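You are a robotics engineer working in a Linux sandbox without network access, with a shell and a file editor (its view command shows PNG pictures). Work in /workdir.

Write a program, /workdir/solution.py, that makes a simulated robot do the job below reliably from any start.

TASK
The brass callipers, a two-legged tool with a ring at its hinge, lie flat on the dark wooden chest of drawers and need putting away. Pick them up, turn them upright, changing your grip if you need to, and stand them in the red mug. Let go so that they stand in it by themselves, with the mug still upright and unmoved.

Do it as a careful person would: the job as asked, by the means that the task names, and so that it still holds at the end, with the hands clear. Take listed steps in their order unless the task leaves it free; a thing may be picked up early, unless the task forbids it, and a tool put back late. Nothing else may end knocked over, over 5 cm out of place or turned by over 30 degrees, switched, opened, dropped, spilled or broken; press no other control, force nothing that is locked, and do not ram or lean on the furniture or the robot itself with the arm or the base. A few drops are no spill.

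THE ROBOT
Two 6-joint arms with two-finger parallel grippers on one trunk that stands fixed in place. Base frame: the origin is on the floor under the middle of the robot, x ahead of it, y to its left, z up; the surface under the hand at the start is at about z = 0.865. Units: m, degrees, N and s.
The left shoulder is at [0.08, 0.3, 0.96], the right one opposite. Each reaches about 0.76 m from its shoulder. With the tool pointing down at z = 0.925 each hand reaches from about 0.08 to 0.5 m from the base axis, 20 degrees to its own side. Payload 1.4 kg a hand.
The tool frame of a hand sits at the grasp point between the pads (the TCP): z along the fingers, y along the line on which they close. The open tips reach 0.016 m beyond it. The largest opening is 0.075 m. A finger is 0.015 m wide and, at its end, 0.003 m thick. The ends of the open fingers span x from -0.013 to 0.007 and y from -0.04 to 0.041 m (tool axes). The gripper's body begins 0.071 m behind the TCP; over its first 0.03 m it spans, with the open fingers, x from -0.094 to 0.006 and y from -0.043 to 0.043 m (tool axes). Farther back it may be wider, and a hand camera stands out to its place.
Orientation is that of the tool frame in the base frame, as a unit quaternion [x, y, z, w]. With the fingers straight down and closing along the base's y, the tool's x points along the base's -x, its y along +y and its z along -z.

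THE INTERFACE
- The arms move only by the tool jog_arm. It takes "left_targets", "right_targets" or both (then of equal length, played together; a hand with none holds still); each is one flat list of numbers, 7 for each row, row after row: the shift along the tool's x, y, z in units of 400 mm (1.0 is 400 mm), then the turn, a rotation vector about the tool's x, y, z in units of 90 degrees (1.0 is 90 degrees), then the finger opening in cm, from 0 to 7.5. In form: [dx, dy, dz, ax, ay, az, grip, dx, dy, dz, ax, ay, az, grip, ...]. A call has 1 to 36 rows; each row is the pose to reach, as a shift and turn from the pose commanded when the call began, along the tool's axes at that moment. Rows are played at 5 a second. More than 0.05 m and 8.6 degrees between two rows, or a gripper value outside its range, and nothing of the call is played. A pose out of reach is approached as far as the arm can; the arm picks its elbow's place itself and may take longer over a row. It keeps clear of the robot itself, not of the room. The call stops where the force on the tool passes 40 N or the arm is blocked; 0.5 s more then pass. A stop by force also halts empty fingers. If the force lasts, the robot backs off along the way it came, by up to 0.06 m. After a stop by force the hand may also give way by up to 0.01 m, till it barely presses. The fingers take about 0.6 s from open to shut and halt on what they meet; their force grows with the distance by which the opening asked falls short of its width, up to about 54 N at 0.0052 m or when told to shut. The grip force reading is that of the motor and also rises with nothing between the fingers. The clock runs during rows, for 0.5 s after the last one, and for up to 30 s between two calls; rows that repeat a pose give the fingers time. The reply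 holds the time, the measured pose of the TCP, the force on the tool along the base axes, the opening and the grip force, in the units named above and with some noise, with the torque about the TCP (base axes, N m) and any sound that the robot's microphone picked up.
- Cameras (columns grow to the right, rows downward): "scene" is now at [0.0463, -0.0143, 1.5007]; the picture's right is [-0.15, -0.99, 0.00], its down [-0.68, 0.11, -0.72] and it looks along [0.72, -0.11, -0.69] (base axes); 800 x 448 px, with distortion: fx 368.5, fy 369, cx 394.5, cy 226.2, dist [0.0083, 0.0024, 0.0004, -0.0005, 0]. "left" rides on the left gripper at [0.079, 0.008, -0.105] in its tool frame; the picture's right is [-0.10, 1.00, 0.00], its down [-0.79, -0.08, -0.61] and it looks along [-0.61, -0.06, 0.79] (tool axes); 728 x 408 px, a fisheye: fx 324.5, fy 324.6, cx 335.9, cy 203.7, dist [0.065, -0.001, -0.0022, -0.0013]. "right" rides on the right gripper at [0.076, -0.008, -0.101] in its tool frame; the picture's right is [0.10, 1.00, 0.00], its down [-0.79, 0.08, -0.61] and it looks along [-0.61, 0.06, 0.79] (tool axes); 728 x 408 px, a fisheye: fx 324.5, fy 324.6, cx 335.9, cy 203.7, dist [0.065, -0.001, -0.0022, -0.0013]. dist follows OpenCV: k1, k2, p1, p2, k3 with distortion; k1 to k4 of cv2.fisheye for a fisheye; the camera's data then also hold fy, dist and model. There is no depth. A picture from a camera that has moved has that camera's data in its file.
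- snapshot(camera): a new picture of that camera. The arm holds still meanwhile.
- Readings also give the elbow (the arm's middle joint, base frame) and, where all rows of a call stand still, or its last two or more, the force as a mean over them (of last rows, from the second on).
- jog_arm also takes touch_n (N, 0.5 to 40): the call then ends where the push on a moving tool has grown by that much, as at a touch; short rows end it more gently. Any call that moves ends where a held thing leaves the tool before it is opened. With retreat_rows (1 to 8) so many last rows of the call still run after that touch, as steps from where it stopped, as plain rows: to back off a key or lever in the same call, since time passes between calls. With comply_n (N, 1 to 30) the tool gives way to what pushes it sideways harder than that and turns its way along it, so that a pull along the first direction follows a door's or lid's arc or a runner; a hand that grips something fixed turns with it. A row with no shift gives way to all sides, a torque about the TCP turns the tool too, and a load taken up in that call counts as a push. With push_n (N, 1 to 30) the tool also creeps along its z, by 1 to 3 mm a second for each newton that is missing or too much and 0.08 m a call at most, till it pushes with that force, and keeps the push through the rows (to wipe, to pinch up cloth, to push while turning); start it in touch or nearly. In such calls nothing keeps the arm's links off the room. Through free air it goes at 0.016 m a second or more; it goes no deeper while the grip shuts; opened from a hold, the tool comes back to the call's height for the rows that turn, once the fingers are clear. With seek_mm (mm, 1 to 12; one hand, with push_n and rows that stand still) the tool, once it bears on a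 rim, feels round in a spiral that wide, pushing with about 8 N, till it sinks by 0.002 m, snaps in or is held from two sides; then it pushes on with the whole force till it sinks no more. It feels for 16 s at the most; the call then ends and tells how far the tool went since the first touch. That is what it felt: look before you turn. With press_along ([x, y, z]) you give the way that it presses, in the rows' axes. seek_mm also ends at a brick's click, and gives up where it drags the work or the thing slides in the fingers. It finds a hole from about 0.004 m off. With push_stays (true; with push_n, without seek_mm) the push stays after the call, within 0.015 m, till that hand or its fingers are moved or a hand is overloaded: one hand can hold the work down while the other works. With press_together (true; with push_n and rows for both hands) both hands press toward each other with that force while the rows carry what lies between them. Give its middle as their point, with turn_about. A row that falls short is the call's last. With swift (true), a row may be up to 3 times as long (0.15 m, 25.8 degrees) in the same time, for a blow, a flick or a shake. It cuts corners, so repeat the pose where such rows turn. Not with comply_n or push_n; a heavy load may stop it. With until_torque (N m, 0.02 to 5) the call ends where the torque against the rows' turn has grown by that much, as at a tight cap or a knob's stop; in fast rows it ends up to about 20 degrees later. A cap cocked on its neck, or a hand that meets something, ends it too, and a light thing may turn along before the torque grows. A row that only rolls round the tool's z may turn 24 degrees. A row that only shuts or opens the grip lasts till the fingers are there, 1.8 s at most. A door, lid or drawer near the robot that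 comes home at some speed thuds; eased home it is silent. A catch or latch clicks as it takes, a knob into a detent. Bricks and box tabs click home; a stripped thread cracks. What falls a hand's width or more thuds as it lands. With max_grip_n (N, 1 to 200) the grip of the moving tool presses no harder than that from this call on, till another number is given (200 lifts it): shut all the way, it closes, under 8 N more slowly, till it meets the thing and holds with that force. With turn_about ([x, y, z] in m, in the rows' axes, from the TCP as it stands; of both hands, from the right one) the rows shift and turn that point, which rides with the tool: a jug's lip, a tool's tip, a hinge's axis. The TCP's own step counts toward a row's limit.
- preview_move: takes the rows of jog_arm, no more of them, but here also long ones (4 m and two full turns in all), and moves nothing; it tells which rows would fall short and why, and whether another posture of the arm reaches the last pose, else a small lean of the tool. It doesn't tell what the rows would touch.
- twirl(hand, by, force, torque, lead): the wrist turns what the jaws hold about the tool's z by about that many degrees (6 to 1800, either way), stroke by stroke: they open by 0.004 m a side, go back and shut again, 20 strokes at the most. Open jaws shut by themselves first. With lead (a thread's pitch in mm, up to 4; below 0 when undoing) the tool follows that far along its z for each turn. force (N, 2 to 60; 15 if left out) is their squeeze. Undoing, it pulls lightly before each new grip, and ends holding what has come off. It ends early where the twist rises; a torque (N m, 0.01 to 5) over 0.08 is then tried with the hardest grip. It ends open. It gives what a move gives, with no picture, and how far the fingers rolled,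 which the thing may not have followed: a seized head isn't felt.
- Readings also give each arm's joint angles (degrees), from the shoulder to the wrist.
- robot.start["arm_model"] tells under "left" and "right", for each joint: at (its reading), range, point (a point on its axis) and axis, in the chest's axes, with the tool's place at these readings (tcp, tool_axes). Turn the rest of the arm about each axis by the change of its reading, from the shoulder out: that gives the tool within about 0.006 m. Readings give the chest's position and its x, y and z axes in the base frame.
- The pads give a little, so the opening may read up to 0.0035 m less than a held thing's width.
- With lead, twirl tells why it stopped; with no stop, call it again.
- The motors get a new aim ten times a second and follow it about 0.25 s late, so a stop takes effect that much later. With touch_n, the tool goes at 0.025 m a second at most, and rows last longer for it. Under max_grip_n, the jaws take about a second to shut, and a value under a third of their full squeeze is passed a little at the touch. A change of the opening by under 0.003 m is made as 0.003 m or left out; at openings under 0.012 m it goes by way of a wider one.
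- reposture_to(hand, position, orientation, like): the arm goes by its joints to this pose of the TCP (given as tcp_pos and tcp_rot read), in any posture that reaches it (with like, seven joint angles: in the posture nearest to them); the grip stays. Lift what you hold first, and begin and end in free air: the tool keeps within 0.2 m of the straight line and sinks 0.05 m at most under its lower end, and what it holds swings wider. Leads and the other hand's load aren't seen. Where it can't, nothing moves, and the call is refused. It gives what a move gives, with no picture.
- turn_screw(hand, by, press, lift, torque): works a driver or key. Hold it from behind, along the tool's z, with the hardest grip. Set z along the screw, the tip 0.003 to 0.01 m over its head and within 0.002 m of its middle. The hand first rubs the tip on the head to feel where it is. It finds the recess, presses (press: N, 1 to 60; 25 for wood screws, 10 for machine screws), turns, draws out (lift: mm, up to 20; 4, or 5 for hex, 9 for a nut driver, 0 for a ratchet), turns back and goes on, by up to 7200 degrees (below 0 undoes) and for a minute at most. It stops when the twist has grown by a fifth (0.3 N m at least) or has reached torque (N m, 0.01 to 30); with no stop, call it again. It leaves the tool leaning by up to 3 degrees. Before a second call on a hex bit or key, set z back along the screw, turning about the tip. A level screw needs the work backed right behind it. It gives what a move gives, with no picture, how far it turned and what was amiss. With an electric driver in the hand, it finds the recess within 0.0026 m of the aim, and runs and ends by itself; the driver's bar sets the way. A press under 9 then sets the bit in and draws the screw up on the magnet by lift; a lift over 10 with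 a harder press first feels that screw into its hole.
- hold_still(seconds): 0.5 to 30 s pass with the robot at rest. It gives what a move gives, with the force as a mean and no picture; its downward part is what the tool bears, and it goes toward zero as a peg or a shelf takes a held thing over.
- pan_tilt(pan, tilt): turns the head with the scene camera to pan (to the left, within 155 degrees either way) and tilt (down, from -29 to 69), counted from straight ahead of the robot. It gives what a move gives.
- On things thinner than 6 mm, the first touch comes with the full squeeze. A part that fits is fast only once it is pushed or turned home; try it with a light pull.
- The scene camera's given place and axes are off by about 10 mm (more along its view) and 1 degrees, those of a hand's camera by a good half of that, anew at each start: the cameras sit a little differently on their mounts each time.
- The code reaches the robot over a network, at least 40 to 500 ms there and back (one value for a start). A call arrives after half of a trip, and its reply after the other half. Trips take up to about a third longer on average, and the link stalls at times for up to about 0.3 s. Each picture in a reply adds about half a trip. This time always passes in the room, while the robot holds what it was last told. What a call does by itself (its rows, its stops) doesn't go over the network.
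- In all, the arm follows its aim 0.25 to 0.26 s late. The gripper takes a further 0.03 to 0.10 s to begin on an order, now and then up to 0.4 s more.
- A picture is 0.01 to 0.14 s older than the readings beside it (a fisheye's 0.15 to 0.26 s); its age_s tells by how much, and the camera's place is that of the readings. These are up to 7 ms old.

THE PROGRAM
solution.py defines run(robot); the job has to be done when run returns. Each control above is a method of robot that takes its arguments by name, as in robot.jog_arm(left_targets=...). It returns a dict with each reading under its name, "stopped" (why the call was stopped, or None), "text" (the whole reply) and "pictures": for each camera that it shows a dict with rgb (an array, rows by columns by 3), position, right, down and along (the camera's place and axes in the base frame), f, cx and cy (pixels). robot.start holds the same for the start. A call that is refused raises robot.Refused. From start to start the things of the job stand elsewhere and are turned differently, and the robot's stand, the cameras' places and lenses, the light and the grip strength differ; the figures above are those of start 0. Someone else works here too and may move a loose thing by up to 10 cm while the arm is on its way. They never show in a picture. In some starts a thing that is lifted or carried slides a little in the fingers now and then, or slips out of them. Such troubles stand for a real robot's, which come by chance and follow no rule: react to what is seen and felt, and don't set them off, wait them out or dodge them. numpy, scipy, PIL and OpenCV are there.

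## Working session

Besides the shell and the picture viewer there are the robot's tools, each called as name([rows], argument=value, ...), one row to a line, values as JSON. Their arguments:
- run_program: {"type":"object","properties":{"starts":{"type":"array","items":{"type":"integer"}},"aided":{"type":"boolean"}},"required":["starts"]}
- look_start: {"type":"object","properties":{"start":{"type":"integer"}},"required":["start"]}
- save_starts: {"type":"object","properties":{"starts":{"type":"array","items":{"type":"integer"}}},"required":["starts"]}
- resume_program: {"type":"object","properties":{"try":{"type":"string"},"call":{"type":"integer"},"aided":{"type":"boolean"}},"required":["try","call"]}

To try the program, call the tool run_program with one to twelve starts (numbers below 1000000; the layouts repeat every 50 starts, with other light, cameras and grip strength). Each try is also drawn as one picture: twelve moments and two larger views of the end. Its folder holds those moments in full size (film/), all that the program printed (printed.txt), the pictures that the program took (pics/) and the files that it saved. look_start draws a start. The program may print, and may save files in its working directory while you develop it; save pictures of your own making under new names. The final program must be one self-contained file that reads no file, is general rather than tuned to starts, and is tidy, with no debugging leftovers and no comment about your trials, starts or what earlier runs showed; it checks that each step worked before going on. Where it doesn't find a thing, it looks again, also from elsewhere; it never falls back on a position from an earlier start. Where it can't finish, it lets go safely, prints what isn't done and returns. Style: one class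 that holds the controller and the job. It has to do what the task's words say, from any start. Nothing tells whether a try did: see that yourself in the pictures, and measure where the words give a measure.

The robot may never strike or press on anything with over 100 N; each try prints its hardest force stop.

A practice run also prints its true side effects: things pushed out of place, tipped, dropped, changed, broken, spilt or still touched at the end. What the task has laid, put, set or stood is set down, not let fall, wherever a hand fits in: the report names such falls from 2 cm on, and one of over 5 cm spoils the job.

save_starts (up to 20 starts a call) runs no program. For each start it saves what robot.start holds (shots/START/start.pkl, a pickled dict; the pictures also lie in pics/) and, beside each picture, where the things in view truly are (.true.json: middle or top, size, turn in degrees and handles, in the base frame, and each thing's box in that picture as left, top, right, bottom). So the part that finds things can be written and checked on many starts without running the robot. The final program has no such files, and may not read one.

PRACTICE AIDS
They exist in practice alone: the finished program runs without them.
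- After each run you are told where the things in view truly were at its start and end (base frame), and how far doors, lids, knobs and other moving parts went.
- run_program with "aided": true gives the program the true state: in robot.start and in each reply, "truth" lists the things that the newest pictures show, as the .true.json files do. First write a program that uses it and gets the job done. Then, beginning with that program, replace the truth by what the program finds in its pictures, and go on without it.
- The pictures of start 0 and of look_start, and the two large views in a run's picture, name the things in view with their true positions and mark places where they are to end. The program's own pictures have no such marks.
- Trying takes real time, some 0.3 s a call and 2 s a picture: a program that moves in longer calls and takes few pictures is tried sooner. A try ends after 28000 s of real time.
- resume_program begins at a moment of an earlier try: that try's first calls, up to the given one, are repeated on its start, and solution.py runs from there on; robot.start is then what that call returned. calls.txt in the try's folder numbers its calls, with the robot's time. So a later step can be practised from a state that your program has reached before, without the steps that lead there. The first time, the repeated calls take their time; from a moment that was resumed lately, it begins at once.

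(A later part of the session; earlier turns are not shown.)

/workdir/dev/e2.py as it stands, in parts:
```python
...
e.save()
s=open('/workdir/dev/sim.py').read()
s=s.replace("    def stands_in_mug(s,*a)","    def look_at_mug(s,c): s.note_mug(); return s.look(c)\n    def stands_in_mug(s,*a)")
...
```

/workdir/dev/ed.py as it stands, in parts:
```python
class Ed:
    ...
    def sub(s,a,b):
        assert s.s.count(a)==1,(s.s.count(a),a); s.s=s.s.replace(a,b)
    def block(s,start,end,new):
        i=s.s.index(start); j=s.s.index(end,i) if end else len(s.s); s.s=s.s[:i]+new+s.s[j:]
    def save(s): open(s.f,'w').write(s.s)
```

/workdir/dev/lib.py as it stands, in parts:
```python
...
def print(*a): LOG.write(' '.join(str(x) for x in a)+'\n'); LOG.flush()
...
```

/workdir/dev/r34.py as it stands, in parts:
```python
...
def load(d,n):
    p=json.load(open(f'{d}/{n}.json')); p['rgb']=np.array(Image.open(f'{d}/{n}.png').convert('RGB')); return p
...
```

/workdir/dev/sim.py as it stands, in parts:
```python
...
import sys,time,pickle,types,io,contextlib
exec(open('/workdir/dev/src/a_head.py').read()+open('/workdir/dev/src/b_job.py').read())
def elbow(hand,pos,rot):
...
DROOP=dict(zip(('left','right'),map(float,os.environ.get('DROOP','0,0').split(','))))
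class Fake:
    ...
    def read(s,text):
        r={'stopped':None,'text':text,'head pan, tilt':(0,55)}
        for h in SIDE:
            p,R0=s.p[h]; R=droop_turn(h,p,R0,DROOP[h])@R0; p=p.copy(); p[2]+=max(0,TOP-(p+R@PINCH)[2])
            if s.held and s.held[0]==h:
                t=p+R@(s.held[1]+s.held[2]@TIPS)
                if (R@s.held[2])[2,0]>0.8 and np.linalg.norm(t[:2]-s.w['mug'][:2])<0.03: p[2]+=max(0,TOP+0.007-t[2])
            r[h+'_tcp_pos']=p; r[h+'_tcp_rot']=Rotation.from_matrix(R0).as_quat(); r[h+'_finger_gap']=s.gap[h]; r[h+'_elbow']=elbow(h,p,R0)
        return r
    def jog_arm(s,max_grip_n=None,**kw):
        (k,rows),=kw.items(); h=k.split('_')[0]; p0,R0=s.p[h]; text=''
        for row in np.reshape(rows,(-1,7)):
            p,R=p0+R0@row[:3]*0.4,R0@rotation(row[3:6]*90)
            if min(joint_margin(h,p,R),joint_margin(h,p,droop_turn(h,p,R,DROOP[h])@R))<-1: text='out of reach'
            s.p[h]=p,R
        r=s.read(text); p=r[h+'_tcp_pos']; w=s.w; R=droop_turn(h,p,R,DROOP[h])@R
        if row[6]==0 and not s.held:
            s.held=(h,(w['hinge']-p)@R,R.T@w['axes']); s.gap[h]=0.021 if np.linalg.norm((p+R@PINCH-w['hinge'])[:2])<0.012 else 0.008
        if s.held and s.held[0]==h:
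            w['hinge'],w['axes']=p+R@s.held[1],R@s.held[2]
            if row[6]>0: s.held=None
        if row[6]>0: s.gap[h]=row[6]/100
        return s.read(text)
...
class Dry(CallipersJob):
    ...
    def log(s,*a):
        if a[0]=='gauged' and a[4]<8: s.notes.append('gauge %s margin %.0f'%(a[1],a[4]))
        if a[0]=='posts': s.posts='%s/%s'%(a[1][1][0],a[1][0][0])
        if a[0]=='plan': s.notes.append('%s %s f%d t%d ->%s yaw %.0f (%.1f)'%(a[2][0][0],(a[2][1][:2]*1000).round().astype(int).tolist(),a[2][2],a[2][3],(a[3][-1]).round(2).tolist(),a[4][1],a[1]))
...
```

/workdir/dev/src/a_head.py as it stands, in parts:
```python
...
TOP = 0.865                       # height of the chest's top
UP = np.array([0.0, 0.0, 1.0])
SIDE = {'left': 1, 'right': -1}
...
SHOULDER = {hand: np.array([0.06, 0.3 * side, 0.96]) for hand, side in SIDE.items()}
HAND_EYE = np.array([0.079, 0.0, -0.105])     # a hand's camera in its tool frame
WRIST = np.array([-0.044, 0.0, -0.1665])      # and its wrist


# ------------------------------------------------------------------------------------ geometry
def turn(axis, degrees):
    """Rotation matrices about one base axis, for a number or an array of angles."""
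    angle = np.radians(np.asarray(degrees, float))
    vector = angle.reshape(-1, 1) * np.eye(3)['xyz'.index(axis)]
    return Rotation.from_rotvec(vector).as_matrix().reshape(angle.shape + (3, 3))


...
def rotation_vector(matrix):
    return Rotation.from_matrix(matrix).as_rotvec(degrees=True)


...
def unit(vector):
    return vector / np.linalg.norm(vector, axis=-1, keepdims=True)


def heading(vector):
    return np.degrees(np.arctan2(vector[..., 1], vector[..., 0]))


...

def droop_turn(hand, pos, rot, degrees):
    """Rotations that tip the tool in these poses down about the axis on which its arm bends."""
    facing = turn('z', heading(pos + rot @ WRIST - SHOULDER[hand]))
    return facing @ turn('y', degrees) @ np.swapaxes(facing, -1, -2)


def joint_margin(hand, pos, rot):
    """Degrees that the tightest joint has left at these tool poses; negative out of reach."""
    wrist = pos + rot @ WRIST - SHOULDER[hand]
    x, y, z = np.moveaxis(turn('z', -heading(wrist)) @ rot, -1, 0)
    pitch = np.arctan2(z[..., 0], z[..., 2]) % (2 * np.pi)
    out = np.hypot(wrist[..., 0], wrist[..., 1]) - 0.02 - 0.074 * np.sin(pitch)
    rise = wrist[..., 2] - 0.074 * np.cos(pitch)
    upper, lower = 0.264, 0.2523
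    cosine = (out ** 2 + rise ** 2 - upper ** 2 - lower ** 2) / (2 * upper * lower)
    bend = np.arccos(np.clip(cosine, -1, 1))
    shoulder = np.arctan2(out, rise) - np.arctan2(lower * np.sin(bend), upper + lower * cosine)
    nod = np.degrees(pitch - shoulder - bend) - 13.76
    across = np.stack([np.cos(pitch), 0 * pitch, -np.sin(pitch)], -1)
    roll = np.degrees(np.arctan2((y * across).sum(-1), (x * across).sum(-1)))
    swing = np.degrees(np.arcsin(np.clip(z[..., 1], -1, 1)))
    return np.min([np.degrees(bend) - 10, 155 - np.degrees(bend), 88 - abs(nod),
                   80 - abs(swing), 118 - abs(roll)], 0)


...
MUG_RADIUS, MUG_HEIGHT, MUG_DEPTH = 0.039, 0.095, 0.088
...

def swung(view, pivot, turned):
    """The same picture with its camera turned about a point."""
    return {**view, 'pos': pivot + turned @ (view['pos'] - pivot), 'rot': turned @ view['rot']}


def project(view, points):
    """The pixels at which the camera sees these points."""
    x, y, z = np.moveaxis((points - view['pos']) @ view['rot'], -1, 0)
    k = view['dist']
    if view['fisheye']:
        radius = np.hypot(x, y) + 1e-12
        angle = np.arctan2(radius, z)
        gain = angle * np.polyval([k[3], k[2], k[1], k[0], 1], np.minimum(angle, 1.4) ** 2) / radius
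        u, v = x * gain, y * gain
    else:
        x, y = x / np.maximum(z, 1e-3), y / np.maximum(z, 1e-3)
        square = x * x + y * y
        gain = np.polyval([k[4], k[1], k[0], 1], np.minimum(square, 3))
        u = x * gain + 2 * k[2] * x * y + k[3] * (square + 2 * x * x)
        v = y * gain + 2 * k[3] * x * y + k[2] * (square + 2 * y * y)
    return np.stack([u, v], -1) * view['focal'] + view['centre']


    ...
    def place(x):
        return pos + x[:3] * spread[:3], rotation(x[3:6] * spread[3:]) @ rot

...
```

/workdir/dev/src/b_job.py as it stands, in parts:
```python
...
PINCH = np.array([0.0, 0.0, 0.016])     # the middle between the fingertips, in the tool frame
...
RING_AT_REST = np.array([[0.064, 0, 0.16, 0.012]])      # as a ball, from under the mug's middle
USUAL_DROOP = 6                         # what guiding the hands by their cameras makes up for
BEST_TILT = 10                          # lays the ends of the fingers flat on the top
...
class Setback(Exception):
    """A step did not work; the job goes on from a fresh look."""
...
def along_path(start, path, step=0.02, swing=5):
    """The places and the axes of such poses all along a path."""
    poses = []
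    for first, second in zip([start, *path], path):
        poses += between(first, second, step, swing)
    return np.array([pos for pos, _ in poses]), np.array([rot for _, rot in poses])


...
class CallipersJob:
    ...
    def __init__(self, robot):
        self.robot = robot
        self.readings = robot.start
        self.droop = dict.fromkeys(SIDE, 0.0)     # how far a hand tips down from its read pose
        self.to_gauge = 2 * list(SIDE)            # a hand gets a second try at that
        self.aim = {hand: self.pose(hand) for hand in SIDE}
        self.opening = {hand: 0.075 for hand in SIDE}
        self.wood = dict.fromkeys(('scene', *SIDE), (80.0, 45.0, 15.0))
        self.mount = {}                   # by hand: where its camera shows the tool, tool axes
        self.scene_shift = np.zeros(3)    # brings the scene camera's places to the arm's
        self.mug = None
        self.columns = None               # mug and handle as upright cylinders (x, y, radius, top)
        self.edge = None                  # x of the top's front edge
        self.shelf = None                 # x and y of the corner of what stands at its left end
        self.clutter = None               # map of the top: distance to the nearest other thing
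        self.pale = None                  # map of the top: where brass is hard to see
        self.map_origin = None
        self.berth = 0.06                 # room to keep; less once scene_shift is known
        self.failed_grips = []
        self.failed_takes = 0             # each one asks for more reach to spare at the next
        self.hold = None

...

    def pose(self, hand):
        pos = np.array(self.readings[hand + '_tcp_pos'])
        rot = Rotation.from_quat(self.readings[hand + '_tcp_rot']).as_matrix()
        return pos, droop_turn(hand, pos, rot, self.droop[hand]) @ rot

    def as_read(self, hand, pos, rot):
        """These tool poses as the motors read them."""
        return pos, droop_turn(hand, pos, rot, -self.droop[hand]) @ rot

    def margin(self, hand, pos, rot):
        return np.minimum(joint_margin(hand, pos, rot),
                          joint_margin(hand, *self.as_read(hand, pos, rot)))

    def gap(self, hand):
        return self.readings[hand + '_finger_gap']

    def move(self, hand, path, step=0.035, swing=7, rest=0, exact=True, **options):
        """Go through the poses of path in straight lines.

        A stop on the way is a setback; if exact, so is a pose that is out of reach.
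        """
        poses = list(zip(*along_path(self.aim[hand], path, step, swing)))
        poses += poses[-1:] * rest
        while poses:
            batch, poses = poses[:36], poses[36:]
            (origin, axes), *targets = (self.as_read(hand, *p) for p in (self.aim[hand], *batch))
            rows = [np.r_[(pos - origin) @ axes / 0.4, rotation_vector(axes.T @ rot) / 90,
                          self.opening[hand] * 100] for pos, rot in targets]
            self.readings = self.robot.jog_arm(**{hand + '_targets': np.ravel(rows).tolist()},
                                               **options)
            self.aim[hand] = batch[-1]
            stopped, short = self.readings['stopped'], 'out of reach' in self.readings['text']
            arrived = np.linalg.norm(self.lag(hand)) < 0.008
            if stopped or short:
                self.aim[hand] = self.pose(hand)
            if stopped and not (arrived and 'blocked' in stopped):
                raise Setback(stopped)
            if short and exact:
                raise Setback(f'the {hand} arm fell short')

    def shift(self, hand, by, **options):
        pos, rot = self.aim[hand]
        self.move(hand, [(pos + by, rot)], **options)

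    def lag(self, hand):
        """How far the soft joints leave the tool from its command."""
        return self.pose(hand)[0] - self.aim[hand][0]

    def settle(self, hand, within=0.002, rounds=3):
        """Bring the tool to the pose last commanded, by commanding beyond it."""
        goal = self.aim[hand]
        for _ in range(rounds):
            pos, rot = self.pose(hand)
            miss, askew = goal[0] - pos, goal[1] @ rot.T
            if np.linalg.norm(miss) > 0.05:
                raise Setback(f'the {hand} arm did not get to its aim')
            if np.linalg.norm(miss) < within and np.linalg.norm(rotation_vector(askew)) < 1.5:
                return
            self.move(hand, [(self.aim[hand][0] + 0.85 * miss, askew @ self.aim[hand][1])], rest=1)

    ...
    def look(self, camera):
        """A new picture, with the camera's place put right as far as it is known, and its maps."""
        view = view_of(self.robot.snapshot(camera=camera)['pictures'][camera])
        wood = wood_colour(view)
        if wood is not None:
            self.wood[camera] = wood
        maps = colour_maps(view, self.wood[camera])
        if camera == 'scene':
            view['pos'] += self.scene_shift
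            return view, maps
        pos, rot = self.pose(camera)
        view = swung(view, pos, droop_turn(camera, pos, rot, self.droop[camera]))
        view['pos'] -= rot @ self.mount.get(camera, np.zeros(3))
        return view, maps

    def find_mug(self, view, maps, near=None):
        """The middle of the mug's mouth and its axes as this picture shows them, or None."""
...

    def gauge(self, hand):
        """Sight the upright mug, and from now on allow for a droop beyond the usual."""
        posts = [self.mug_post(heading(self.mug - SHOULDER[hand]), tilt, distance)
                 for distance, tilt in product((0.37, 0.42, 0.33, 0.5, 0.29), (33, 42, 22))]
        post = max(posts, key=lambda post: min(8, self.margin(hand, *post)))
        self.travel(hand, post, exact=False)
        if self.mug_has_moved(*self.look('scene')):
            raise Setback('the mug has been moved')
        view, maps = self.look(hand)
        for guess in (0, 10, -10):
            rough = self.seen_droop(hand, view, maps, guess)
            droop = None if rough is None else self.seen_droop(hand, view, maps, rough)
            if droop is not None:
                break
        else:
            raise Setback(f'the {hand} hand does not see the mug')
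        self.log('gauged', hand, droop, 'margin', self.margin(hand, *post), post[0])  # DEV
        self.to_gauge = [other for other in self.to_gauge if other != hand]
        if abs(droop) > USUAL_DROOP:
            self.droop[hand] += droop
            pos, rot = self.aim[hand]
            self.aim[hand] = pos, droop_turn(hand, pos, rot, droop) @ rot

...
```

```bash
cd /workdir; ls runs | awk -F_ '{print $1}' | uniq -c | tr '\n' ' '; grep -m3 -B12 '^aim' runs/032_start400/log.txt | cut -c1-170 | head -30; python3 -c "
import pickle;S,A=pickle.load(open('/tmp/armerr.pkl','rb'));print(S)"
```

```text
      1 003       1 004       1 005       1 006       3 007       1 008       1 009       1 010       4 011       3 012       3 013       4 014       6 015       8 016       8 017       8 018       8 019      12 020      10 021       4 022      12 023      12 024      12 025      12 026      12 032       2 033      10 034       3 036       1 037       2 038 gripped [1.4, -1.0, 1.1]mm [-0.6185, -1.3306, 0.7544] 0.535
#53 snap scene None None
mug 0.920 [0.4981, 0.1042, 0.865] [31.3, 4.0, -0.0]mm (0.630, 1.000)
held scene [-1.3, -1.4, 6.6]mm [0.9235, 1.0426, 0.501] 0.751
#54 t134 l at 357 195 1077.1 lag -4 5 -3 r0.6 g75.0 
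#55 snap left None None
mug 0.920 [0.5032, 0.1108, 0.8765] [1.8, -3.2, -0.0] (0.646, 1.000)
held left [4.3, 3.0, -1.5]mm [0.5595, -1.5504, -1.3855] 0.705
#56 t137 l at 323 67 1052.5 lag -0 3 -1 r0.3 g75.0 
#57 snap left None None
mug 0.990 [0.4942, 0.1033, 0.8748] [0.5106, -0.8779, -0.0] (0.731, 0.711)
held left [1.9, -0.7, -1.7]mm [1.5842, -0.5241, -0.3316] 0.727
aim [1.6, -3.2, 60.1]mm error [7.9, 0.6, -2.6]mm lean [0.0517, 0.1865, 0.9811]
--
#62 snap right None None
gripped [1.6, -0.5, 1.2]mm [-0.5116, -1.504, 0.6069] 0.516
#63 snap scene None None
mug 0.410 [0.3986, 0.2279, 0.865] [18.8, -17.6, 0.0]mm (0.024, 0.394)
#64 t144 l at 323 67 1052.6 lag -0 2 -0 r0.3 g75.0 
#65 snap left None None
mug 0.990 [0.4937, 0.1035, 0.8746] [0.6328, -0.8625, -0.0] (0.731, 0.692)
held left [1.4, -0.4, -1.8]mm [1.5127, -0.0406, -1.2885] 0.839
#66 t147 l at 359 188 1078.9 lag -1 -2 -1 r0.4 g75.0 
#67 snap left None None
mug 0.900 [0.5046, 0.113, 0.8763] [1.6, -3.1, -0.0] (0.646, 0.984)
held left [-0.7, -0.6, -2.7]mm [1.063, -0.9923, -0.7509] 0.811
aim [0.0, 2.2, 22.5]mm error [7.7, -0.2, -4.4]mm lean [0.0705, 0.2023, 0.9768]
[34, 84, 134, 184, 234, 30, 39]
```

```bash
cd /workdir; time python3 dev/armerr.py | head -3; python3 dev/lvl.py
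```

```text
129 of 150 mean [-2.   5.1  4.2  0.1  2.  -0.7  0.4  0.8  0.4] std [5.1 4.  5.8 1.3 2.8 2.  0.1 0.2 0.2]
pct [ 1.8  3.3  5.9 10.5]
84 True 11.3 [ 4.9  2.9  5.6  2.3 11.1  0.6  0.3  0.9  0.5]
layout start | turn xyz | error fwd lat z | touch z
[[  9.  109.    1.8  -2.4   0.7   3.3  -7.    4.9 883.7]
 [  9.  109.    1.8  -2.4   0.7  -9.   -6.9   2.7 884.2]
 [  9.  259.    1.8  -2.4   0.7   1.   -3.7   6.7 881.8]
 [  7.  207.    0.8  -1.7  -2.8  -8.4  -1.   11.8 881.9]
 [  7.  357.    0.8  -1.7  -2.8 -13.    9.3  10.3 881.5]
 [ 10.  210.    0.8  -1.6  -2.  -11.7   7.7  12.8 881.3]
 [ 10.  110.    0.8  -1.6  -2.   -7.9   0.7   4.9 882.3]
 [ 10.  110.    0.8  -1.6  -2.   -8.6   3.    8.6 882.1]
 [ 10.  360.    0.8  -1.6  -2.   -7.2   0.3  11.4 881.4]
 [ 15.  215.   -0.3  -1.3   1.2   4.5   0.1   8.6 882.1]
 [ 15.  365.   -0.3  -1.3   1.2   9.8  -3.1   4.1 881.8]
 [ 15.  115.   -0.3  -1.3   1.2   3.6  -7.1  -2.4 882.1]
 [ 15.  365.   -0.3  -1.3   1.2   2.6 -12.    1.5 881.2]
 [  2.  252.    0.6  -0.8   0.3  -5.6   0.3   8.5 881.5]
 [  2.  302.    0.6  -0.8   0.3  -5.1  -3.6   6.3 880.5]
 [ 20.   20.    0.8  -0.7  -1.5  -2.2   3.    8.8 881.9]
 [ 20.  370.    0.8  -0.7  -1.5  -6.8  -2.7  10.5 881.4]
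 [  3.  253.    1.2  -0.5   2.2   4.9  -9.9  -1.3 881.2]
 [  3.  103.    1.2  -0.5   2.2   5.9 -24.9  -3.6 881.5]
 [  3.  103.    1.2  -0.5   2.2   5.1  -5.3  -1.  881.8]
 [ 11.  311.    0.6  -0.1  -1.6   3.2   1.3   7.4 881.9]
 [ 11.  261.    0.6  -0.1  -1.6  23.6   2.7   3.8 881.7]
 [ 23.  323.   -2.2   0.   -4.3   5.5  15.5   7.7 882.4]
 [ 23.  273.   -2.2   0.   -4.3  13.2   0.5   5.7 882.2]
 [ 13.  113.   -1.9   0.5   1.2  18.4   7.6  -0.6 880.9]
 [ 13.  163.   -1.9   0.5   1.2   7.7  -4.7   5.8 881.3]
 [ 13.  113.   -1.9   0.5   1.2  14.9   0.6   0.2 881.9]
 [ 13.  413.   -1.9   0.5   1.2   8.2 -12.2   2.2 880.9]
 [ 13.  363.   -1.9   0.5   1.2  17.    1.    5.  881.6]
 [ 13.  113.   -1.9   0.5   1.2   6.9   6.9   1.6 881.2]
 [  4.  254.    1.8   0.7  -1.4  28.3   4.5  -4.6 883.2]
 [  4.  304.    1.8   0.7  -1.4  -5.    5.5   3.9 883.4]
 [ 29.  429.    1.2   0.9  -1.5  16.7   4.4   4.  881.8]
 [ 29.  479.    1.2   0.9  -1.5  14.1  -4.6   3.2 882. ]
 [ 29.  329.    1.2   0.9  -1.5   4.9   0.7   2.1 881.6]
 [ 21.  321.   -2.1   1.    0.3   1.4   1.7   0.2 882.2]
 [  0.  400.    1.3   1.4  -0.6   6.1  -5.   -2.6 882.1]
 [  0.  250.    1.3   1.4  -0.6  -1.9  -7.6  -0.2 882.4]
 [ 18.  368.   -0.1   2.2  -2.3   2.    8.5  -0.1 882.1]
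 [ 25.  425.   -0.4   2.3   0.8  13.2   1.8  -5.8 882.6]
 [ 25.  375.   -0.4   2.3   0.8   8.   -6.5  -8.9 882.9]
 [ 25.  475.   -0.4   2.3   0.8   5.8   0.5  -5.  882.5]
 [ 25.  225.   -0.4   2.3   0.8   3.8   4.5  -6.7 882.9]
 [ 25.  125.   -0.4   2.3   0.8   4.4  -7.8  -6.2 882.4]
 [ 24.   24.    0.7   2.4  -5.9  -4.5  12.6  -3.3 882.5]
 [ 24.  374.    0.7   2.4  -5.9   1.   10.4  -2.1 883.8]
 [ 24.  474.    0.7   2.4  -5.9  -4.9  11.6  -1.9 883.5]
 [ 14.  264.   -0.9   2.6  -0.4   9.7  -2.2 -12.2 882.5]
 [ 14.  514.   -0.9   2.6  -0.4   5.    4.4 -11.9 882.9]
 [ 12.  212.    1.5   2.7   1.7   9.5  -5.6 -11.4 884.8]
 [ 12.  312.    1.5   2.7   1.7   2.8 -10.3 -20.5 883.9]
 [ 27.  127.   -1.5   2.7  -3.2  13.1  13.9  -1.6 881.8]
 [ 27.  327.   -1.5   2.7  -3.2  22.8   2.  -12.3 882.1]
 [ 28.  278.   -0.5   2.9  -3.1   3.6  -4.3  -7.2 883.6]
 [ 17.  117.   -0.5   3.3  -1.8   6.8   3.   -6.1 883. ]
 [ 17.  267.   -0.5   3.3  -1.8   7.1  -4.7  -5.7 883.7]
 [ 19.  269.   -1.4   3.4   2.3  22.2 -22.3 -25.  883.4]
 [  1.    1.   -1.1   3.5   2.3   8.2  -2.1  -7.4 882.2]
 [  1.  101.   -1.1   3.5   2.3   5.  -10.2  -7.3 883.2]
 [  1.  351.   -1.1   3.5   2.3   8.9  -5.1  -5.3 882. ]
 [  1.  151.   -1.1   3.5   2.3   8.4  -2.7  -5.  881.9]
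 [  5.    5.    0.1   3.7  -0.3  10.9   3.6  -6.1 883.1]
 [  5.  155.    0.1   3.7  -0.3   5.3   1.2  -9.9 885. ]
 [  5.  205.    0.1   3.7  -0.3  14.3  -1.9  -7.5 882.8]
 [  5.  155.    0.1   3.7  -0.3   4.1  -4.4  -8.9 882.8]
 [  5.  355.    0.1   3.7  -0.3  17.    0.5 -10.  885.6]
 [  5.  105.    0.1   3.7  -0.3   7.9   2.8  -7.5 884.3]
 [  5.  455.    0.1   3.7  -0.3   8.5  -0.6  -7.2 883. ]
 [ 26.  376.    0.1   3.7  -0.8   3.5 -11.6 -10.  882.7]
 [ 26.  226.    0.1   3.7  -0.8   2.3  -5.  -10.  883.7]
 [  8.  308.   -0.    4.7  -1.2   2.9  -7.6  -7.1 884.1]
 [  8.  108.   -0.    4.7  -1.2   2.9  -4.8 -10.  884.7]
 [  8.  208.   -0.    4.7  -1.2   1.9   4.  -14.5 884.4]
 [ 16.  466.   -2.1   5.4  -0.9  -0.6   0.7  -7.5 885.5]
 [ 16.  316.   -2.1   5.4  -0.9  13.1  -7.8 -18.8 885.1]
 [ 16.   16.   -2.1   5.4  -0.9  -0.1   5.  -10.  885.5]
 [ 22.  122.    0.3   5.7  -1.7  16.1  -0.1 -11.7 886.3]
 [ 22.  122.    0.3   5.7  -1.7  10.6   0.6 -26.9 886.7]
 [ 22.  172.    0.3   5.7  -1.7   3.3 -10.1 -22.2 886.5]
 [ 22.  172.    0.3   5.7  -1.7   5.9  -9.7 -23.7 886.2]
 [ 22.  372.    0.3   5.7  -1.7   4.5 -17.9 -29.7 886.5]
 [ 22.  222.    0.3   5.7  -1.7   4.2  -7.8 -19.9 886.2]
 [  6.  256.   -0.3   5.9   1.8   0.5 -19.2 -26.  884.3]]
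fwd [-1.7  0.8  0.8  4.1] std 8.1 -> 7.2
lat [-1.7 -0.9 -2.4 -1.6] std 7.5 -> 5.8
z [-1.3 -3.7 -1.   2.3] std 9.6 -> 4.5
touch [  0.4   0.5  -0.1 882. ] std 1.5 -> 0.9
real	0m35.667s
user	0m58.213s
sys	0m9.805s
```

```bash
cd /workdir; grep -v '^mug\|^edge\|^standing' runs/038_start134/log.txt | cut -c1-200 | awk '/not to be seen/{exit} {print}' | tail -52 | sed 's/; the commanded pose is now the measured one//'
```

```text
#138 t171 l at 287 145 1058.3 lag 4 2 5 r0.3 g75.0 
#139 snap left [0.473, 0.032, 1.047] y-47 t24 [0.412, -0.004]
held left [21.7, 17.4, -4.4]mm [4.4, -5.7, -0.0] 0.054
#140 t174 l at 197 35 1071.1 lag -1 2 4 r0.8 g75.0 
#141 snap left [0.473, 0.032, 1.047] y-47 t24 [0.412, -0.004]
held left [5.5, 25.0, -28.3]mm [-0.416, -0.074, 0.1078] 0.346
#142 t175 l at 200 53 1073.3 lag 0 0 6 r0.4 g75.0 
#143 snap left [0.473, 0.032, 1.047] y-47 t24 [0.412, -0.004]
held left [8.7, 27.6, -28.8]mm [-0.2282, -0.2479, 0.0129] 0.342
#144 t176 l at 203 72 1074.7 lag 0 1 7 r0.6 g75.0 
#145 snap left [0.473, 0.032, 1.047] y-47 t24 [0.412, -0.004]
held left [2.9, 7.0, -27.5]mm [-10.3, 3.6, 0.4] 0.325
#146 t178 l at 226 85 1103.6 lag -0 2 4 r0.4 g75.0 
#147 snap left [0.473, 0.032, 1.046] y-47 t24 [0.412, -0.004]
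held left [5.9, 13.4, -13.6]mm [-10.6, 4.7, 0.4] 0.348
SETBACK the tips could not be brought over the mug
#148 t181 l at 249 361 998.3 lag -1 2 8 r0.5 g75.0 
#149 t182 r at 438 40 1130.6 lag 1 -1 -17 r2.6 g20.6 ['stops so far: 1', 'stopped in row 2 (right hand): the arm was blocked']
SETBACK stopped in row 2 (right hand): the arm was blocked
#150 t184 r at 438 41 1127.0 lag 1 2 -17 r2.2 g20.6 ['stops so far: 2', 'stopped in row 2 (right hand): the arm was blocked']
SETBACK stopped in row 2 (right hand): the arm was blocked
#151 t185 r at 440 42 1126.8 lag 1 1 -17 r2.1 g20.6 ['stops so far: 3', 'stopped in row 2 (right hand): the arm was blocked']
SETBACK stopped in row 2 (right hand): the arm was blocked
#152 t187 r at 441 43 1125.7 lag 1 1 -16 r2.2 g20.6 ['stops so far: 4', 'stopped in row 2 (right hand): the arm was blocked']
SETBACK stopped in row 2 (right hand): the arm was blocked
#153 t188 r at 442 43 1125.5 lag 1 0 -15 r1.9 g20.6 ['stops so far: 5', 'stopped in row 2 (right hand): the arm was blocked']
SETBACK stopped in row 2 (right hand): the arm was blocked
#154 t189 r at 442 45 1129.5 lag 0 2 -10 r1.2 g20.6 ['stops so far: 5']
#155 t193 r at 518 -100 933.6 lag -1 2 2 r0.9 g20.6 ['stops so far: 5']
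#156 t194 r at 521 -99 919.5 lag 2 3 8 r1.1 g20.6 ['stops so far: 5']
#157 t195 r at 521 -99 916.1 lag 2 2 9 r1.1 g20.6 ['stops so far: 5']
#158 t196 r at 520 -99 912.0 lag 2 3 8 r1.1 g20.6 ['stops so far: 5']
#159 t197 r at 522 -100 909.0 lag 3 2 9 r1.2 g20.6 ['stops so far: 5']
#160 t198 r at 523 -99 906.1 lag 4 3 11 r1.4 g20.6 ['stops so far: 5']
#161 t199 r at 522 -99 903.4 lag 3 2 12 r1.3 g20.6 ['stops so far: 5']
#162 t200 r at 523 -99 902.4 lag 4 3 15 r1.5 g20.6 ['stops so far: 5']
#163 t201 r at 522 -100 903.2 lag 3 2 6 r1.4 g20.6 ['stops so far: 5']
#164 t202 r at 522 -99 906.5 lag 1 1 5 r1.1 g20.6 ['stops so far: 5']
#165 t203 r at 523 -99 906.7 lag 2 1 5 r1.2 g45.6 ['stops so far: 5']
#166 t204 r at 523 -100 925.8 lag 2 -0 -6 r0.6 g45.6 ['stops so far: 5']
#167 t207 r at 255 -364 991.9 lag 6 -5 2 r1.1 g45.6 ['stops so far: 5']
#168 snap scene [0.491, -0.129, 0.87] y-72 t90 [0.45, 0.02]
#169 t209 l at 245 439 995.6 lag -5 -1 6 r0.5 g75.0 ['stops so far: 5']
#170 t210 r at 251 -438 986.7 lag 2 2 -3 r0.7 g45.6 ['stops so far: 5']
#171 pan_tilt {'pan': 20, 'tilt': 48}
#172 snap scene [0.491, -0.129, 0.87] y-72 t90 [0.45, 0.02]
#173 pan_tilt {'pan': -25, 'tilt': 60}
#174 snap scene [0.491, -0.129, 0.87] y-72 t90 [0.45, 0.02]
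#175 t215 l at 247 500 998.1 lag -2 0 8 r0.9 g75.0 ['stops so far: 5']
#176 t216 r at 254 -497 987.4 lag 4 2 -3 r0.5 g45.6 ['stops so far: 5']
#177 pan_tilt {'pan': 0, 'tilt': 42}
#178 snap scene [0.491, -0.129, 0.87] y-72 t90 [0.45, 0.02]
```

```bash
cd /workdir; python3 - <<'E'
import sys; sys.path.insert(0,'dev')
from ed import Ed
e=Ed('a_head.py')
e.sub("""WRIST = np.array([-0.044, 0.0, -0.1665])      # and its wrist
""","""WRIST = np.array([-0.044, 0.0, -0.1665])      # and its wrist
HAND_LENGTH = 0.24                            # from the axis on which the wrist nods
""")
e.block("def droop_turn(","def joint_margin(",'''def drooped(hand, pos, rot, degrees):
    """Where tool poses really are if the joints let the hand tip down so far from its readings.

    It tips about the wrist, and the arm gives so that a hand pointing down stays in its place.
    """
    facing = turn('z', heading(pos + rot @ WRIST - SHOULDER[hand]))
    tipped = facing @ turn('y', degrees) @ np.swapaxes(facing, -1, -2) @ rot
    swing = tipped[..., 2] - rot[..., 2] + np.radians(degrees) * facing[..., 0]
    return pos + HAND_LENGTH * swing * [0.5, 0.5, 1], tipped


''')
e.block("def swung(","def project(",'''def reseated(view, before, after):
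    """The same picture, taken by a hand that was in the pose after instead of the pose before."""
    turned = after[1] @ before[1].T
    pos = after[0] + turned @ (view['pos'] - before[0])
    return {**view, 'pos': pos, 'rot': turned @ view['rot']}


''')
e.save()
e=Ed('b_job.py')
e.sub("USUAL_DROOP = 6 ","USUAL_DROOP = 4 ")
e.sub("""        self.aim = {hand: self.pose(hand) for hand in SIDE}
""","""        self.aim = {hand: self.pose(hand) for hand in SIDE}
        self.halted = {}                          # by hand: where the robot has dropped its aim
""")
e.block("    def pose(self, hand):","    def gap(self, hand):",'''    def pose(self, hand):
        rot = Rotation.from_quat(self.readings[hand + '_tcp_rot']).as_matrix()
        return drooped(hand, np.array(self.readings[hand + '_tcp_pos']), rot, self.droop[hand])

    def as_read(self, hand, pos, rot):
        """These tool poses as the motors read them."""
        return drooped(hand, pos, rot, -self.droop[hand])

    def margin(self, hand, pos, rot):
        """Degrees of reach to spare, both where the tool is and where it is read to be."""
        return np.minimum(joint_margin(hand, pos, rot),
                          joint_margin(hand, *self.as_read(hand, pos, rot)))

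''')
e.block("    def move(self, hand, path","    def shift(self, hand",'''    def move(self, hand, path, step=0.035, swing=7, rest=0, exact=True, **options):
        """Go through the poses of path in straight lines.

        A stop on the way is a setback; if exact, so is a pose that is out of reach.  A drooping
        arm may be called blocked although it has arrived, which is not.
        """
        poses = list(zip(*along_path(self.halted.get(hand, self.aim[hand]), path, step, swing)))
        poses += poses[-1:] * rest
        while poses:
            batch, poses = poses[:36], poses[36:]
            origin, axes = self.as_read(hand, *self.halted.get(hand, self.aim[hand]))
            rows = [np.r_[(pos - origin) @ axes / 0.4, rotation_vector(axes.T @ rot) / 90,
                          self.opening[hand] * 100]
                    for pos, rot in (self.as_read(hand, *pose) for pose in batch)]
            self.readings = self.robot.jog_arm(**{hand + '_targets': np.ravel(rows).tolist()},
                                               **options)
            self.aim[hand] = batch[-1]
            self.halted.pop(hand, None)
            stopped = self.readings['stopped']
            if stopped and 'blocked' in stopped and np.linalg.norm(self.lag(hand)) < 0.025:
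                self.halted[hand] = self.pose(hand)
            elif stopped or 'out of reach' in self.readings['text']:
                self.aim[hand] = self.pose(hand)
                if stopped or exact:
                    raise Setback(stopped or f'the {hand} arm fell short')

''')
e.sub("""        view = swung(view, pos, droop_turn(camera, pos, rot, self.droop[camera]))
""","""        view = reseated(view, self.as_read(camera, pos, rot), (pos, rot))
""")
e.block("        pos, rot = self.pose(hand)\n        mug = self.find_mug(swung","    def gauge(",'''        tool = self.pose(hand)
        pos, rot = drooped(hand, *tool, guess)
        mug = self.find_mug(reseated(view, tool, (pos, rot)), maps, self.mug)
        if mug is None:
            return None
        out = (mug[0] - pos + HAND_LENGTH * rot[:, 2]) * [1, 1, 0]
        lean, rise = -mug[1][:, 2] @ unit(out), (mug[0][2] - TOP - MUG_HEIGHT) / np.linalg.norm(out)
        self.log('droop', hand, guess, np.degrees(lean), np.degrees(rise))  # DEV
        return guess + np.degrees(lean + rise) / 2

''')
e.sub("""            pos, rot = self.aim[hand]
            self.aim[hand] = pos, droop_turn(hand, pos, rot, droop) @ rot
""","""            self.aim[hand] = drooped(hand, *self.aim[hand], droop)
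""")
e.save()
s=open('dev/sim.py').read()
s=s.replace("p,R0=s.p[h]; R=droop_turn(h,p,R0,DROOP[h])@R0; p=p.copy(); p[2]+=max(0,TOP-(p+R@PINCH)[2])","p0,R0=s.p[h]; p,R=drooped(h,p0,R0,DROOP[h]); z=p[2]; p[2]+=max(0,TOP-(p+R@PINCH)[2])")
s=s.replace("r[h+'_tcp_pos']=p; r[h+'_tcp_rot']","p=p0+(p[2]-z)*UP; r[h+'_tcp_pos']=p; r[h+'_tcp_rot']")
s=s.replace("joint_margin(h,p,droop_turn(h,p,R,DROOP[h])@R)","joint_margin(h,*drooped(h,p,R,DROOP[h]))")
s=s.replace("w=s.w; R=droop_turn(h,p,R,DROOP[h])@R","w=s.w; p,R=drooped(h,p,R,DROOP[h])")
open('dev/sim.py','w').write(s)
E
grep -n droop_turn dev/sim.py dev/src/*.py; dev/build.sh; (DROOP=0,11 python3 dev/sim.py real "[34,6,16,24,3]" & DROOP=5,6 python3 dev/sim.py real "[6,8,16,19,12]"; wait)
```

```text
1530 solution.py
ok   34 c(0.57,-0.07) mug(0.41,-0.00,95) cal(0.61,-0.07,0)  | r [-90, -20] f0 t14 ->[0.51, -0.13] yaw 10 (1.4) | right lean 11 grip 10 posts (45, 42)/(90, 33)  6s
ok   6 c(0.57,-0.07) mug(0.44,0.08,-71) cal(0.61,-0.07,0)  | r [-90, -20] f0 t14 ->[0.49, -0.1] yaw 0 (1.4) | r [-75, -18] f0 t18 ->[0.5, -0.11] yaw 0 (2.0) | right lean 11 grip 10 posts (45, 42)/(90, 33)  15s
ok   6 c(0.57,-0.07) mug(0.44,0.08,-71) cal(0.61,-0.07,0)  | r [-90, -20] f0 t14 ->[0.49, -0.1] yaw 0 (1.4) | r [-75, -18] f0 t18 ->[0.5, -0.11] yaw 0 (2.0) | right lean 11 grip 10 posts (45, 42)/(90, 33)  14s
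ok   16 c(0.57,-0.07) mug(0.46,0.03,108) cal(0.61,-0.07,0)  | r [-90, -20] f0 t14 ->[0.5, -0.13] yaw 0 (1.4) | right lean 11 grip 10 posts (45, 42)/(90, 33)  5s
ok   24 c(0.57,-0.07) mug(0.49,0.06,6) cal(0.61,-0.07,0)  | r [-90, -20] f0 t14 ->[0.5, -0.12] yaw 0 (1.2) | r [-75, -18] f0 t18 ->[0.5, -0.11] yaw 0 (2.0) | right lean 11 grip 10 posts (40, 42)/(85, 33)  17s
ok   8 c(0.57,-0.02) mug(0.54,0.14,102) cal(0.61,-0.02,0)  | r [-90, -20] f0 t18 ->[0.47, -0.05] yaw 0 (2.1) | r [-75, -18] f0 t22 ->[0.49, -0.06] yaw 0 (2.7) | right lean 11 grip 10 posts (40, 42)/(85, 42)  36s
ok   16 c(0.57,-0.07) mug(0.46,0.03,108) cal(0.61,-0.07,0)  | r [-90, -20] f0 t14 ->[0.5, -0.13] yaw 0 (1.4) | right lean 11 grip 10 posts (45, 42)/(90, 33)  5s
ok   3 c(0.62,-0.12) mug(0.56,0.09,-103) cal(0.66,-0.12,0)  | r [-90, -20] f0 t10 ->[0.52, -0.16] yaw 0 (0.9) | r [-75, -18] f0 t22 ->[0.52, -0.18] yaw 0 (3.3) | right lean 11 grip 10 posts (40, 42)/(85, 42)  16s
ok   19 c(0.57,-0.12) mug(0.49,0.08,58) cal(0.61,-0.12,0)  | r [-90, 20] f0 t10 ->[0.52, -0.18] yaw 0 (0.9) | r [-75, -18] f0 t10 ->[0.52, -0.16] yaw 0 (1.6) | right lean 11 grip 10 posts (45, 42)/(90, 33)  15s
ok   12 c(0.62,-0.07) mug(0.46,0.03,-99) cal(0.66,-0.07,0)  | r [-90, -20] f0 t18 ->[0.51, -0.14] yaw 30 (2.3) | r [-75, -18] f0 t26 ->[0.51, -0.13] yaw 30 (3.8) | right lean 11 grip 10 posts (40, 42)/(85, 33)  5s
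```

run_program(starts=[84,134,372], aided=true)

```text
start 84: the program ran to its end; ended at 352 s after 210 calls; force stops 0; side effects: none; picture: runs/039_start84/film.png
truly, at the start (base frame, m): brass map callipers middle [0.573, -0.07, 0.872], turned -90.0 degrees; red mug top [0.411, -0.003, 0.872], turned 95.0 degrees; magnifying glass middle [0.49, -0.27, 0.874], turned -90.0 degrees; wax tin middle [0.48, -0.47, 0.876], turned -90.0 degrees; plan chest paper drawer middle [0.528, -0.24, 0.754], slid to 0.0 (shut 0.0, open 0.344); book middle [0.602, 0.353, 0.9], turned -90.0 degrees; book middle [0.606, 0.382, 0.901], turned -90.0 degrees; book middle [0.612, 0.443, 0.911], turned -90.0 degrees; book middle [0.63, 0.413, 0.918], turned -90.0 degrees; polishing pad middle [0.63, -0.47, 0.88]; book middle [0.607, 0.497, 0.893], turned -90.0 degrees; book middle [0.635, 0.469, 0.914], turned -90.0 degrees; mug middle [0.409, 0.015, 0.912], turned 95.0 degrees; plan chest prints drawer middle [0.528, -0.24, 0.632], slid to 0.0 (shut 0.0, open 0.344); duster middle [0.48, -0.6, 0.88]; book middle [0.61, 0.523, 0.891], turned -90.0 degrees
truly, at the end (base frame, m): brass map callipers middle [0.432, 0.013, 0.956], turned -53.0 degrees; red mug top [0.411, -0.003, 0.872], turned 95.0 degrees; magnifying glass middle [0.49, -0.27, 0.874], turned -90.0 degrees; wax tin middle [0.48, -0.47, 0.876], turned -90.0 degrees; duster middle [0.48, -0.6, 0.88]; book middle [0.602, 0.353, 0.9], turned -90.0 degrees; book middle [0.606, 0.382, 0.901], turned -90.0 degrees; plan chest paper drawer middle [0.528, -0.24, 0.754], slid to 0.0 (shut 0.0, open 0.344); book middle [0.612, 0.443, 0.911], turned -90.0 degrees; mug middle [0.409,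 0.015, 0.912], turned 95.0 degrees; book middle [0.63, 0.413, 0.918], turned -90.0 degrees; book middle [0.607, 0.497, 0.893], turned -90.0 degrees; polishing pad middle [0.63, -0.47, 0.88]; book middle [0.61, 0.523, 0.891], turned -90.0 degrees; book middle [0.635, 0.469, 0.914], turned -90.0 degrees; book middle [0.613, 0.557, 0.901], turned -90.0 degrees
truly, parts that move: plan chest paper drawer slides from 0 (shut) to 344 (open) mm: 0 at the start, 0 to 0 on the way, 0 at the end; plan chest prints drawer slides from 0 (shut) to 344 (open) mm: 0 at the start, 0 to 0 on the way, 0 at the end; wax drawer slides from 0 (shut) to 104 (open) mm: -0 at the start, -0 to -0 on the way, -0 at the end; thread drawer slides from 0 (shut) to 104 (open) mm: 0 at the start, 0 to 0 on the way, 0 at the end; corners drawer slides from 0 (shut) to 104 (open) mm: -0 at the start, -0 to -0 on the way, -0 at the end; chalk drawer slides from 0 (shut) to 104 (open) mm: -0 at the start, -0 to -0 on the way, -0 at the end; screws drawer slides from 0 (shut) to 104 (open) mm: 0 at the start, 0 to 0 on the way, 0 at the end; plan chest railways drawer slides from 0 (shut) to 344 (open) mm: 0 at the start, 0 to 0 on the way, 0 at the end
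Setback: the callipers are not where they were seen
Setback: stopped in row 5 (right hand): the held thing left the tool; the commanded pose is now the measured one
Setback: stopped in row 5 (right hand): the held thing left the tool; the commanded pose is now the measured one
Setback: stopped in row 5 (right hand): the held thing left the tool; the commanded pose is now the measured one
Setback: stopped in row 5 (right hand): the held thing left the tool; the commanded pose is now the measured one
The callipers stand in the mug.

start 134: the program ran to its end; ended at 219 s after 147 calls; force stops 0; side effects: none; picture: runs/039_start134/film.png
truly, at the start (base frame, m): brass map callipers middle [0.573, -0.07, 0.872], turned -90.0 degrees; red mug top [0.411, -0.003, 0.872], turned 95.0 degrees; magnifying glass middle [0.49, -0.27, 0.874], turned -90.0 degrees; wax tin middle [0.48, -0.47, 0.876], turned -90.0 degrees; plan chest paper drawer middle [0.528, -0.24, 0.754], slid to 0.0 (shut 0.0, open 0.344); book middle [0.602, 0.353, 0.9], turned -90.0 degrees; book middle [0.606, 0.382, 0.901], turned -90.0 degrees; book middle [0.612, 0.443, 0.911], turned -90.0 degrees; book middle [0.63, 0.413, 0.918], turned -90.0 degrees; polishing pad middle [0.63, -0.47, 0.88]; book middle [0.607, 0.497, 0.893], turned -90.0 degrees; book middle [0.635, 0.469, 0.914], turned -90.0 degrees; plan chest prints drawer middle [0.528, -0.24, 0.632], slid to 0.0 (shut 0.0, open 0.344); mug middle [0.409, 0.015, 0.912], turned 95.0 degrees; book middle [0.61, 0.523, 0.891], turned -90.0 degrees; duster middle [0.48, -0.6, 0.88]
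truly, at the end (base frame, m): brass map callipers middle [0.428, 0.017, 0.956], turned -42.0 degrees; red mug top [0.411, -0.003, 0.872], turned 95.0 degrees; magnifying glass middle [0.49, -0.27, 0.874], turned -90.0 degrees; wax tin middle [0.48, -0.47, 0.876], turned -90.0 degrees; duster middle [0.48, -0.6, 0.88]; book middle [0.602, 0.353, 0.9], turned -90.0 degrees; book middle [0.606, 0.382, 0.901], turned -90.0 degrees; plan chest paper drawer middle [0.528, -0.24, 0.754], slid to 0.0 (shut 0.0, open 0.344); book middle [0.612, 0.443, 0.911], turned -90.0 degrees; mug middle [0.409, 0.015, 0.912], turned 95.0 degrees; book middle [0.63, 0.413, 0.918], turned -90.0 degrees; book middle [0.607, 0.497, 0.893], turned -90.0 degrees; polishing pad middle [0.63, -0.47, 0.88]; book middle [0.61, 0.523, 0.891], turned -90.0 degrees; book middle [0.635, 0.469, 0.914], turned -90.0 degrees; book middle [0.613, 0.557, 0.901], turned -90.0 degrees
truly, parts that move: plan chest paper drawer slides from 0 (shut) to 344 (open) mm: 0 at the start, 0 to 0 on the way, 0 at the end; plan chest prints drawer slides from 0 (shut) to 344 (open) mm: 0 at the start, 0 to 0 on the way, 0 at the end; wax drawer slides from 0 (shut) to 104 (open) mm: -0 at the start, -0 to -0 on the way, -0 at the end; thread drawer slides from 0 (shut) to 104 (open) mm: 0 at the start, 0 to 0 on the way, 0 at the end; corners drawer slides from 0 (shut) to 104 (open) mm: -0 at the start, -0 to -0 on the way, -0 at the end; chalk drawer slides from 0 (shut) to 104 (open) mm: -0 at the start, -0 to -0 on the way, -0 at the end; screws drawer slides from 0 (shut) to 104 (open) mm: 0 at the start, 0 to 0 on the way, 0 at the end; plan chest railways drawer slides from 0 (shut) to 344 (open) mm: 0 at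 the start, 0 to 0 on the way, 0 at the end
Setback: stopped in row 5 (right hand): the held thing left the tool; the commanded pose is now the measured one
Setback: the callipers are not where they were seen
The callipers stand in the mug.

start 372: the program ran to its end; ended at 172 s after 127 calls; force stops 0; side effects: none; picture: runs/039_start372/film.png
truly, at the start (base frame, m): brass map callipers middle [0.623, -0.07, 0.872], turned -90.0 degrees; mug middle [0.461, 0.177, 0.912], turned -102.0 degrees; magnifying glass middle [0.54, -0.27, 0.874], turned -90.0 degrees; wax tin middle [0.53, -0.47, 0.876], turned -90.0 degrees; plan chest paper drawer middle [0.578, -0.24, 0.754], slid to 0.0 (shut 0.0, open 0.344); book middle [0.652, 0.353, 0.9], turned -90.0 degrees; book middle [0.656, 0.382, 0.901], turned -90.0 degrees; book middle [0.662, 0.443, 0.911], turned -90.0 degrees; book middle [0.68, 0.413, 0.918], turned -90.0 degrees; plan chest prints drawer middle [0.578, -0.24, 0.632], slid to 0.0 (shut 0.0, open 0.344); duster middle [0.53, -0.6, 0.88]; polishing pad middle [0.68, -0.47, 0.88]; book middle [0.657, 0.497, 0.893], turned -90.0 degrees; book middle [0.685, 0.469, 0.914], turned -90.0 degrees; book middle [0.66, 0.523, 0.891], turned -90.0 degrees; book middle [0.675, 0.541, 0.911], turned -90.0 degrees
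truly, at the end (base frame, m): brass map callipers middle [0.489, 0.207, 0.956], turned -62.0 degrees; red mug top [0.465, 0.194, 0.872], turned -102.0 degrees; mug middle [0.462, 0.177, 0.912], turned -102.0 degrees; magnifying glass middle [0.54, -0.27, 0.874], turned -90.0 degrees; wax tin middle [0.53, -0.47, 0.876], turned -90.0 degrees; duster middle [0.53, -0.6, 0.88]; book middle [0.652, 0.353, 0.9], turned -90.0 degrees; book middle [0.656, 0.382, 0.901], turned -90.0 degrees; plan chest paper drawer middle [0.578, -0.24, 0.754], slid to 0.0 (shut 0.0, open 0.344); book middle [0.662, 0.443, 0.911], turned -90.0 degrees; book middle [0.68, 0.413, 0.918], turned -90.0 degrees; book middle [0.657, 0.497, 0.893], turned -90.0 degrees
truly, parts that move: plan chest paper drawer slides from 0 (shut) to 344 (open) mm: 0 at the start, 0 to 0 on the way, 0 at the end; plan chest prints drawer slides from 0 (shut) to 344 (open) mm: 0 at the start, 0 to 0 on the way, 0 at the end; wax drawer slides from 0 (shut) to 104 (open) mm: -0 at the start, -0 to -0 on the way, -0 at the end; plan chest railways drawer slides from 0 (shut) to 344 (open) mm: 0 at the start, 0 to 0 on the way, 0 at the end; thread drawer slides from 0 (shut) to 104 (open) mm: 0 at the start, 0 to 0 on the way, 0 at the end; cord drawer slides from 0 (shut) to 104 (open) mm: -0 at the start, -0 to -0 on the way, -0 at the end; corners drawer slides from 0 (shut) to 104 (open) mm: -0 at the start, -0 to -0 on the way, -0 at the end; chalk drawer slides from 0 (shut) to 104 (open) mm: -0 at the start, -0 to -0 on the way, -0 at the end
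The callipers stand in the mug.
```

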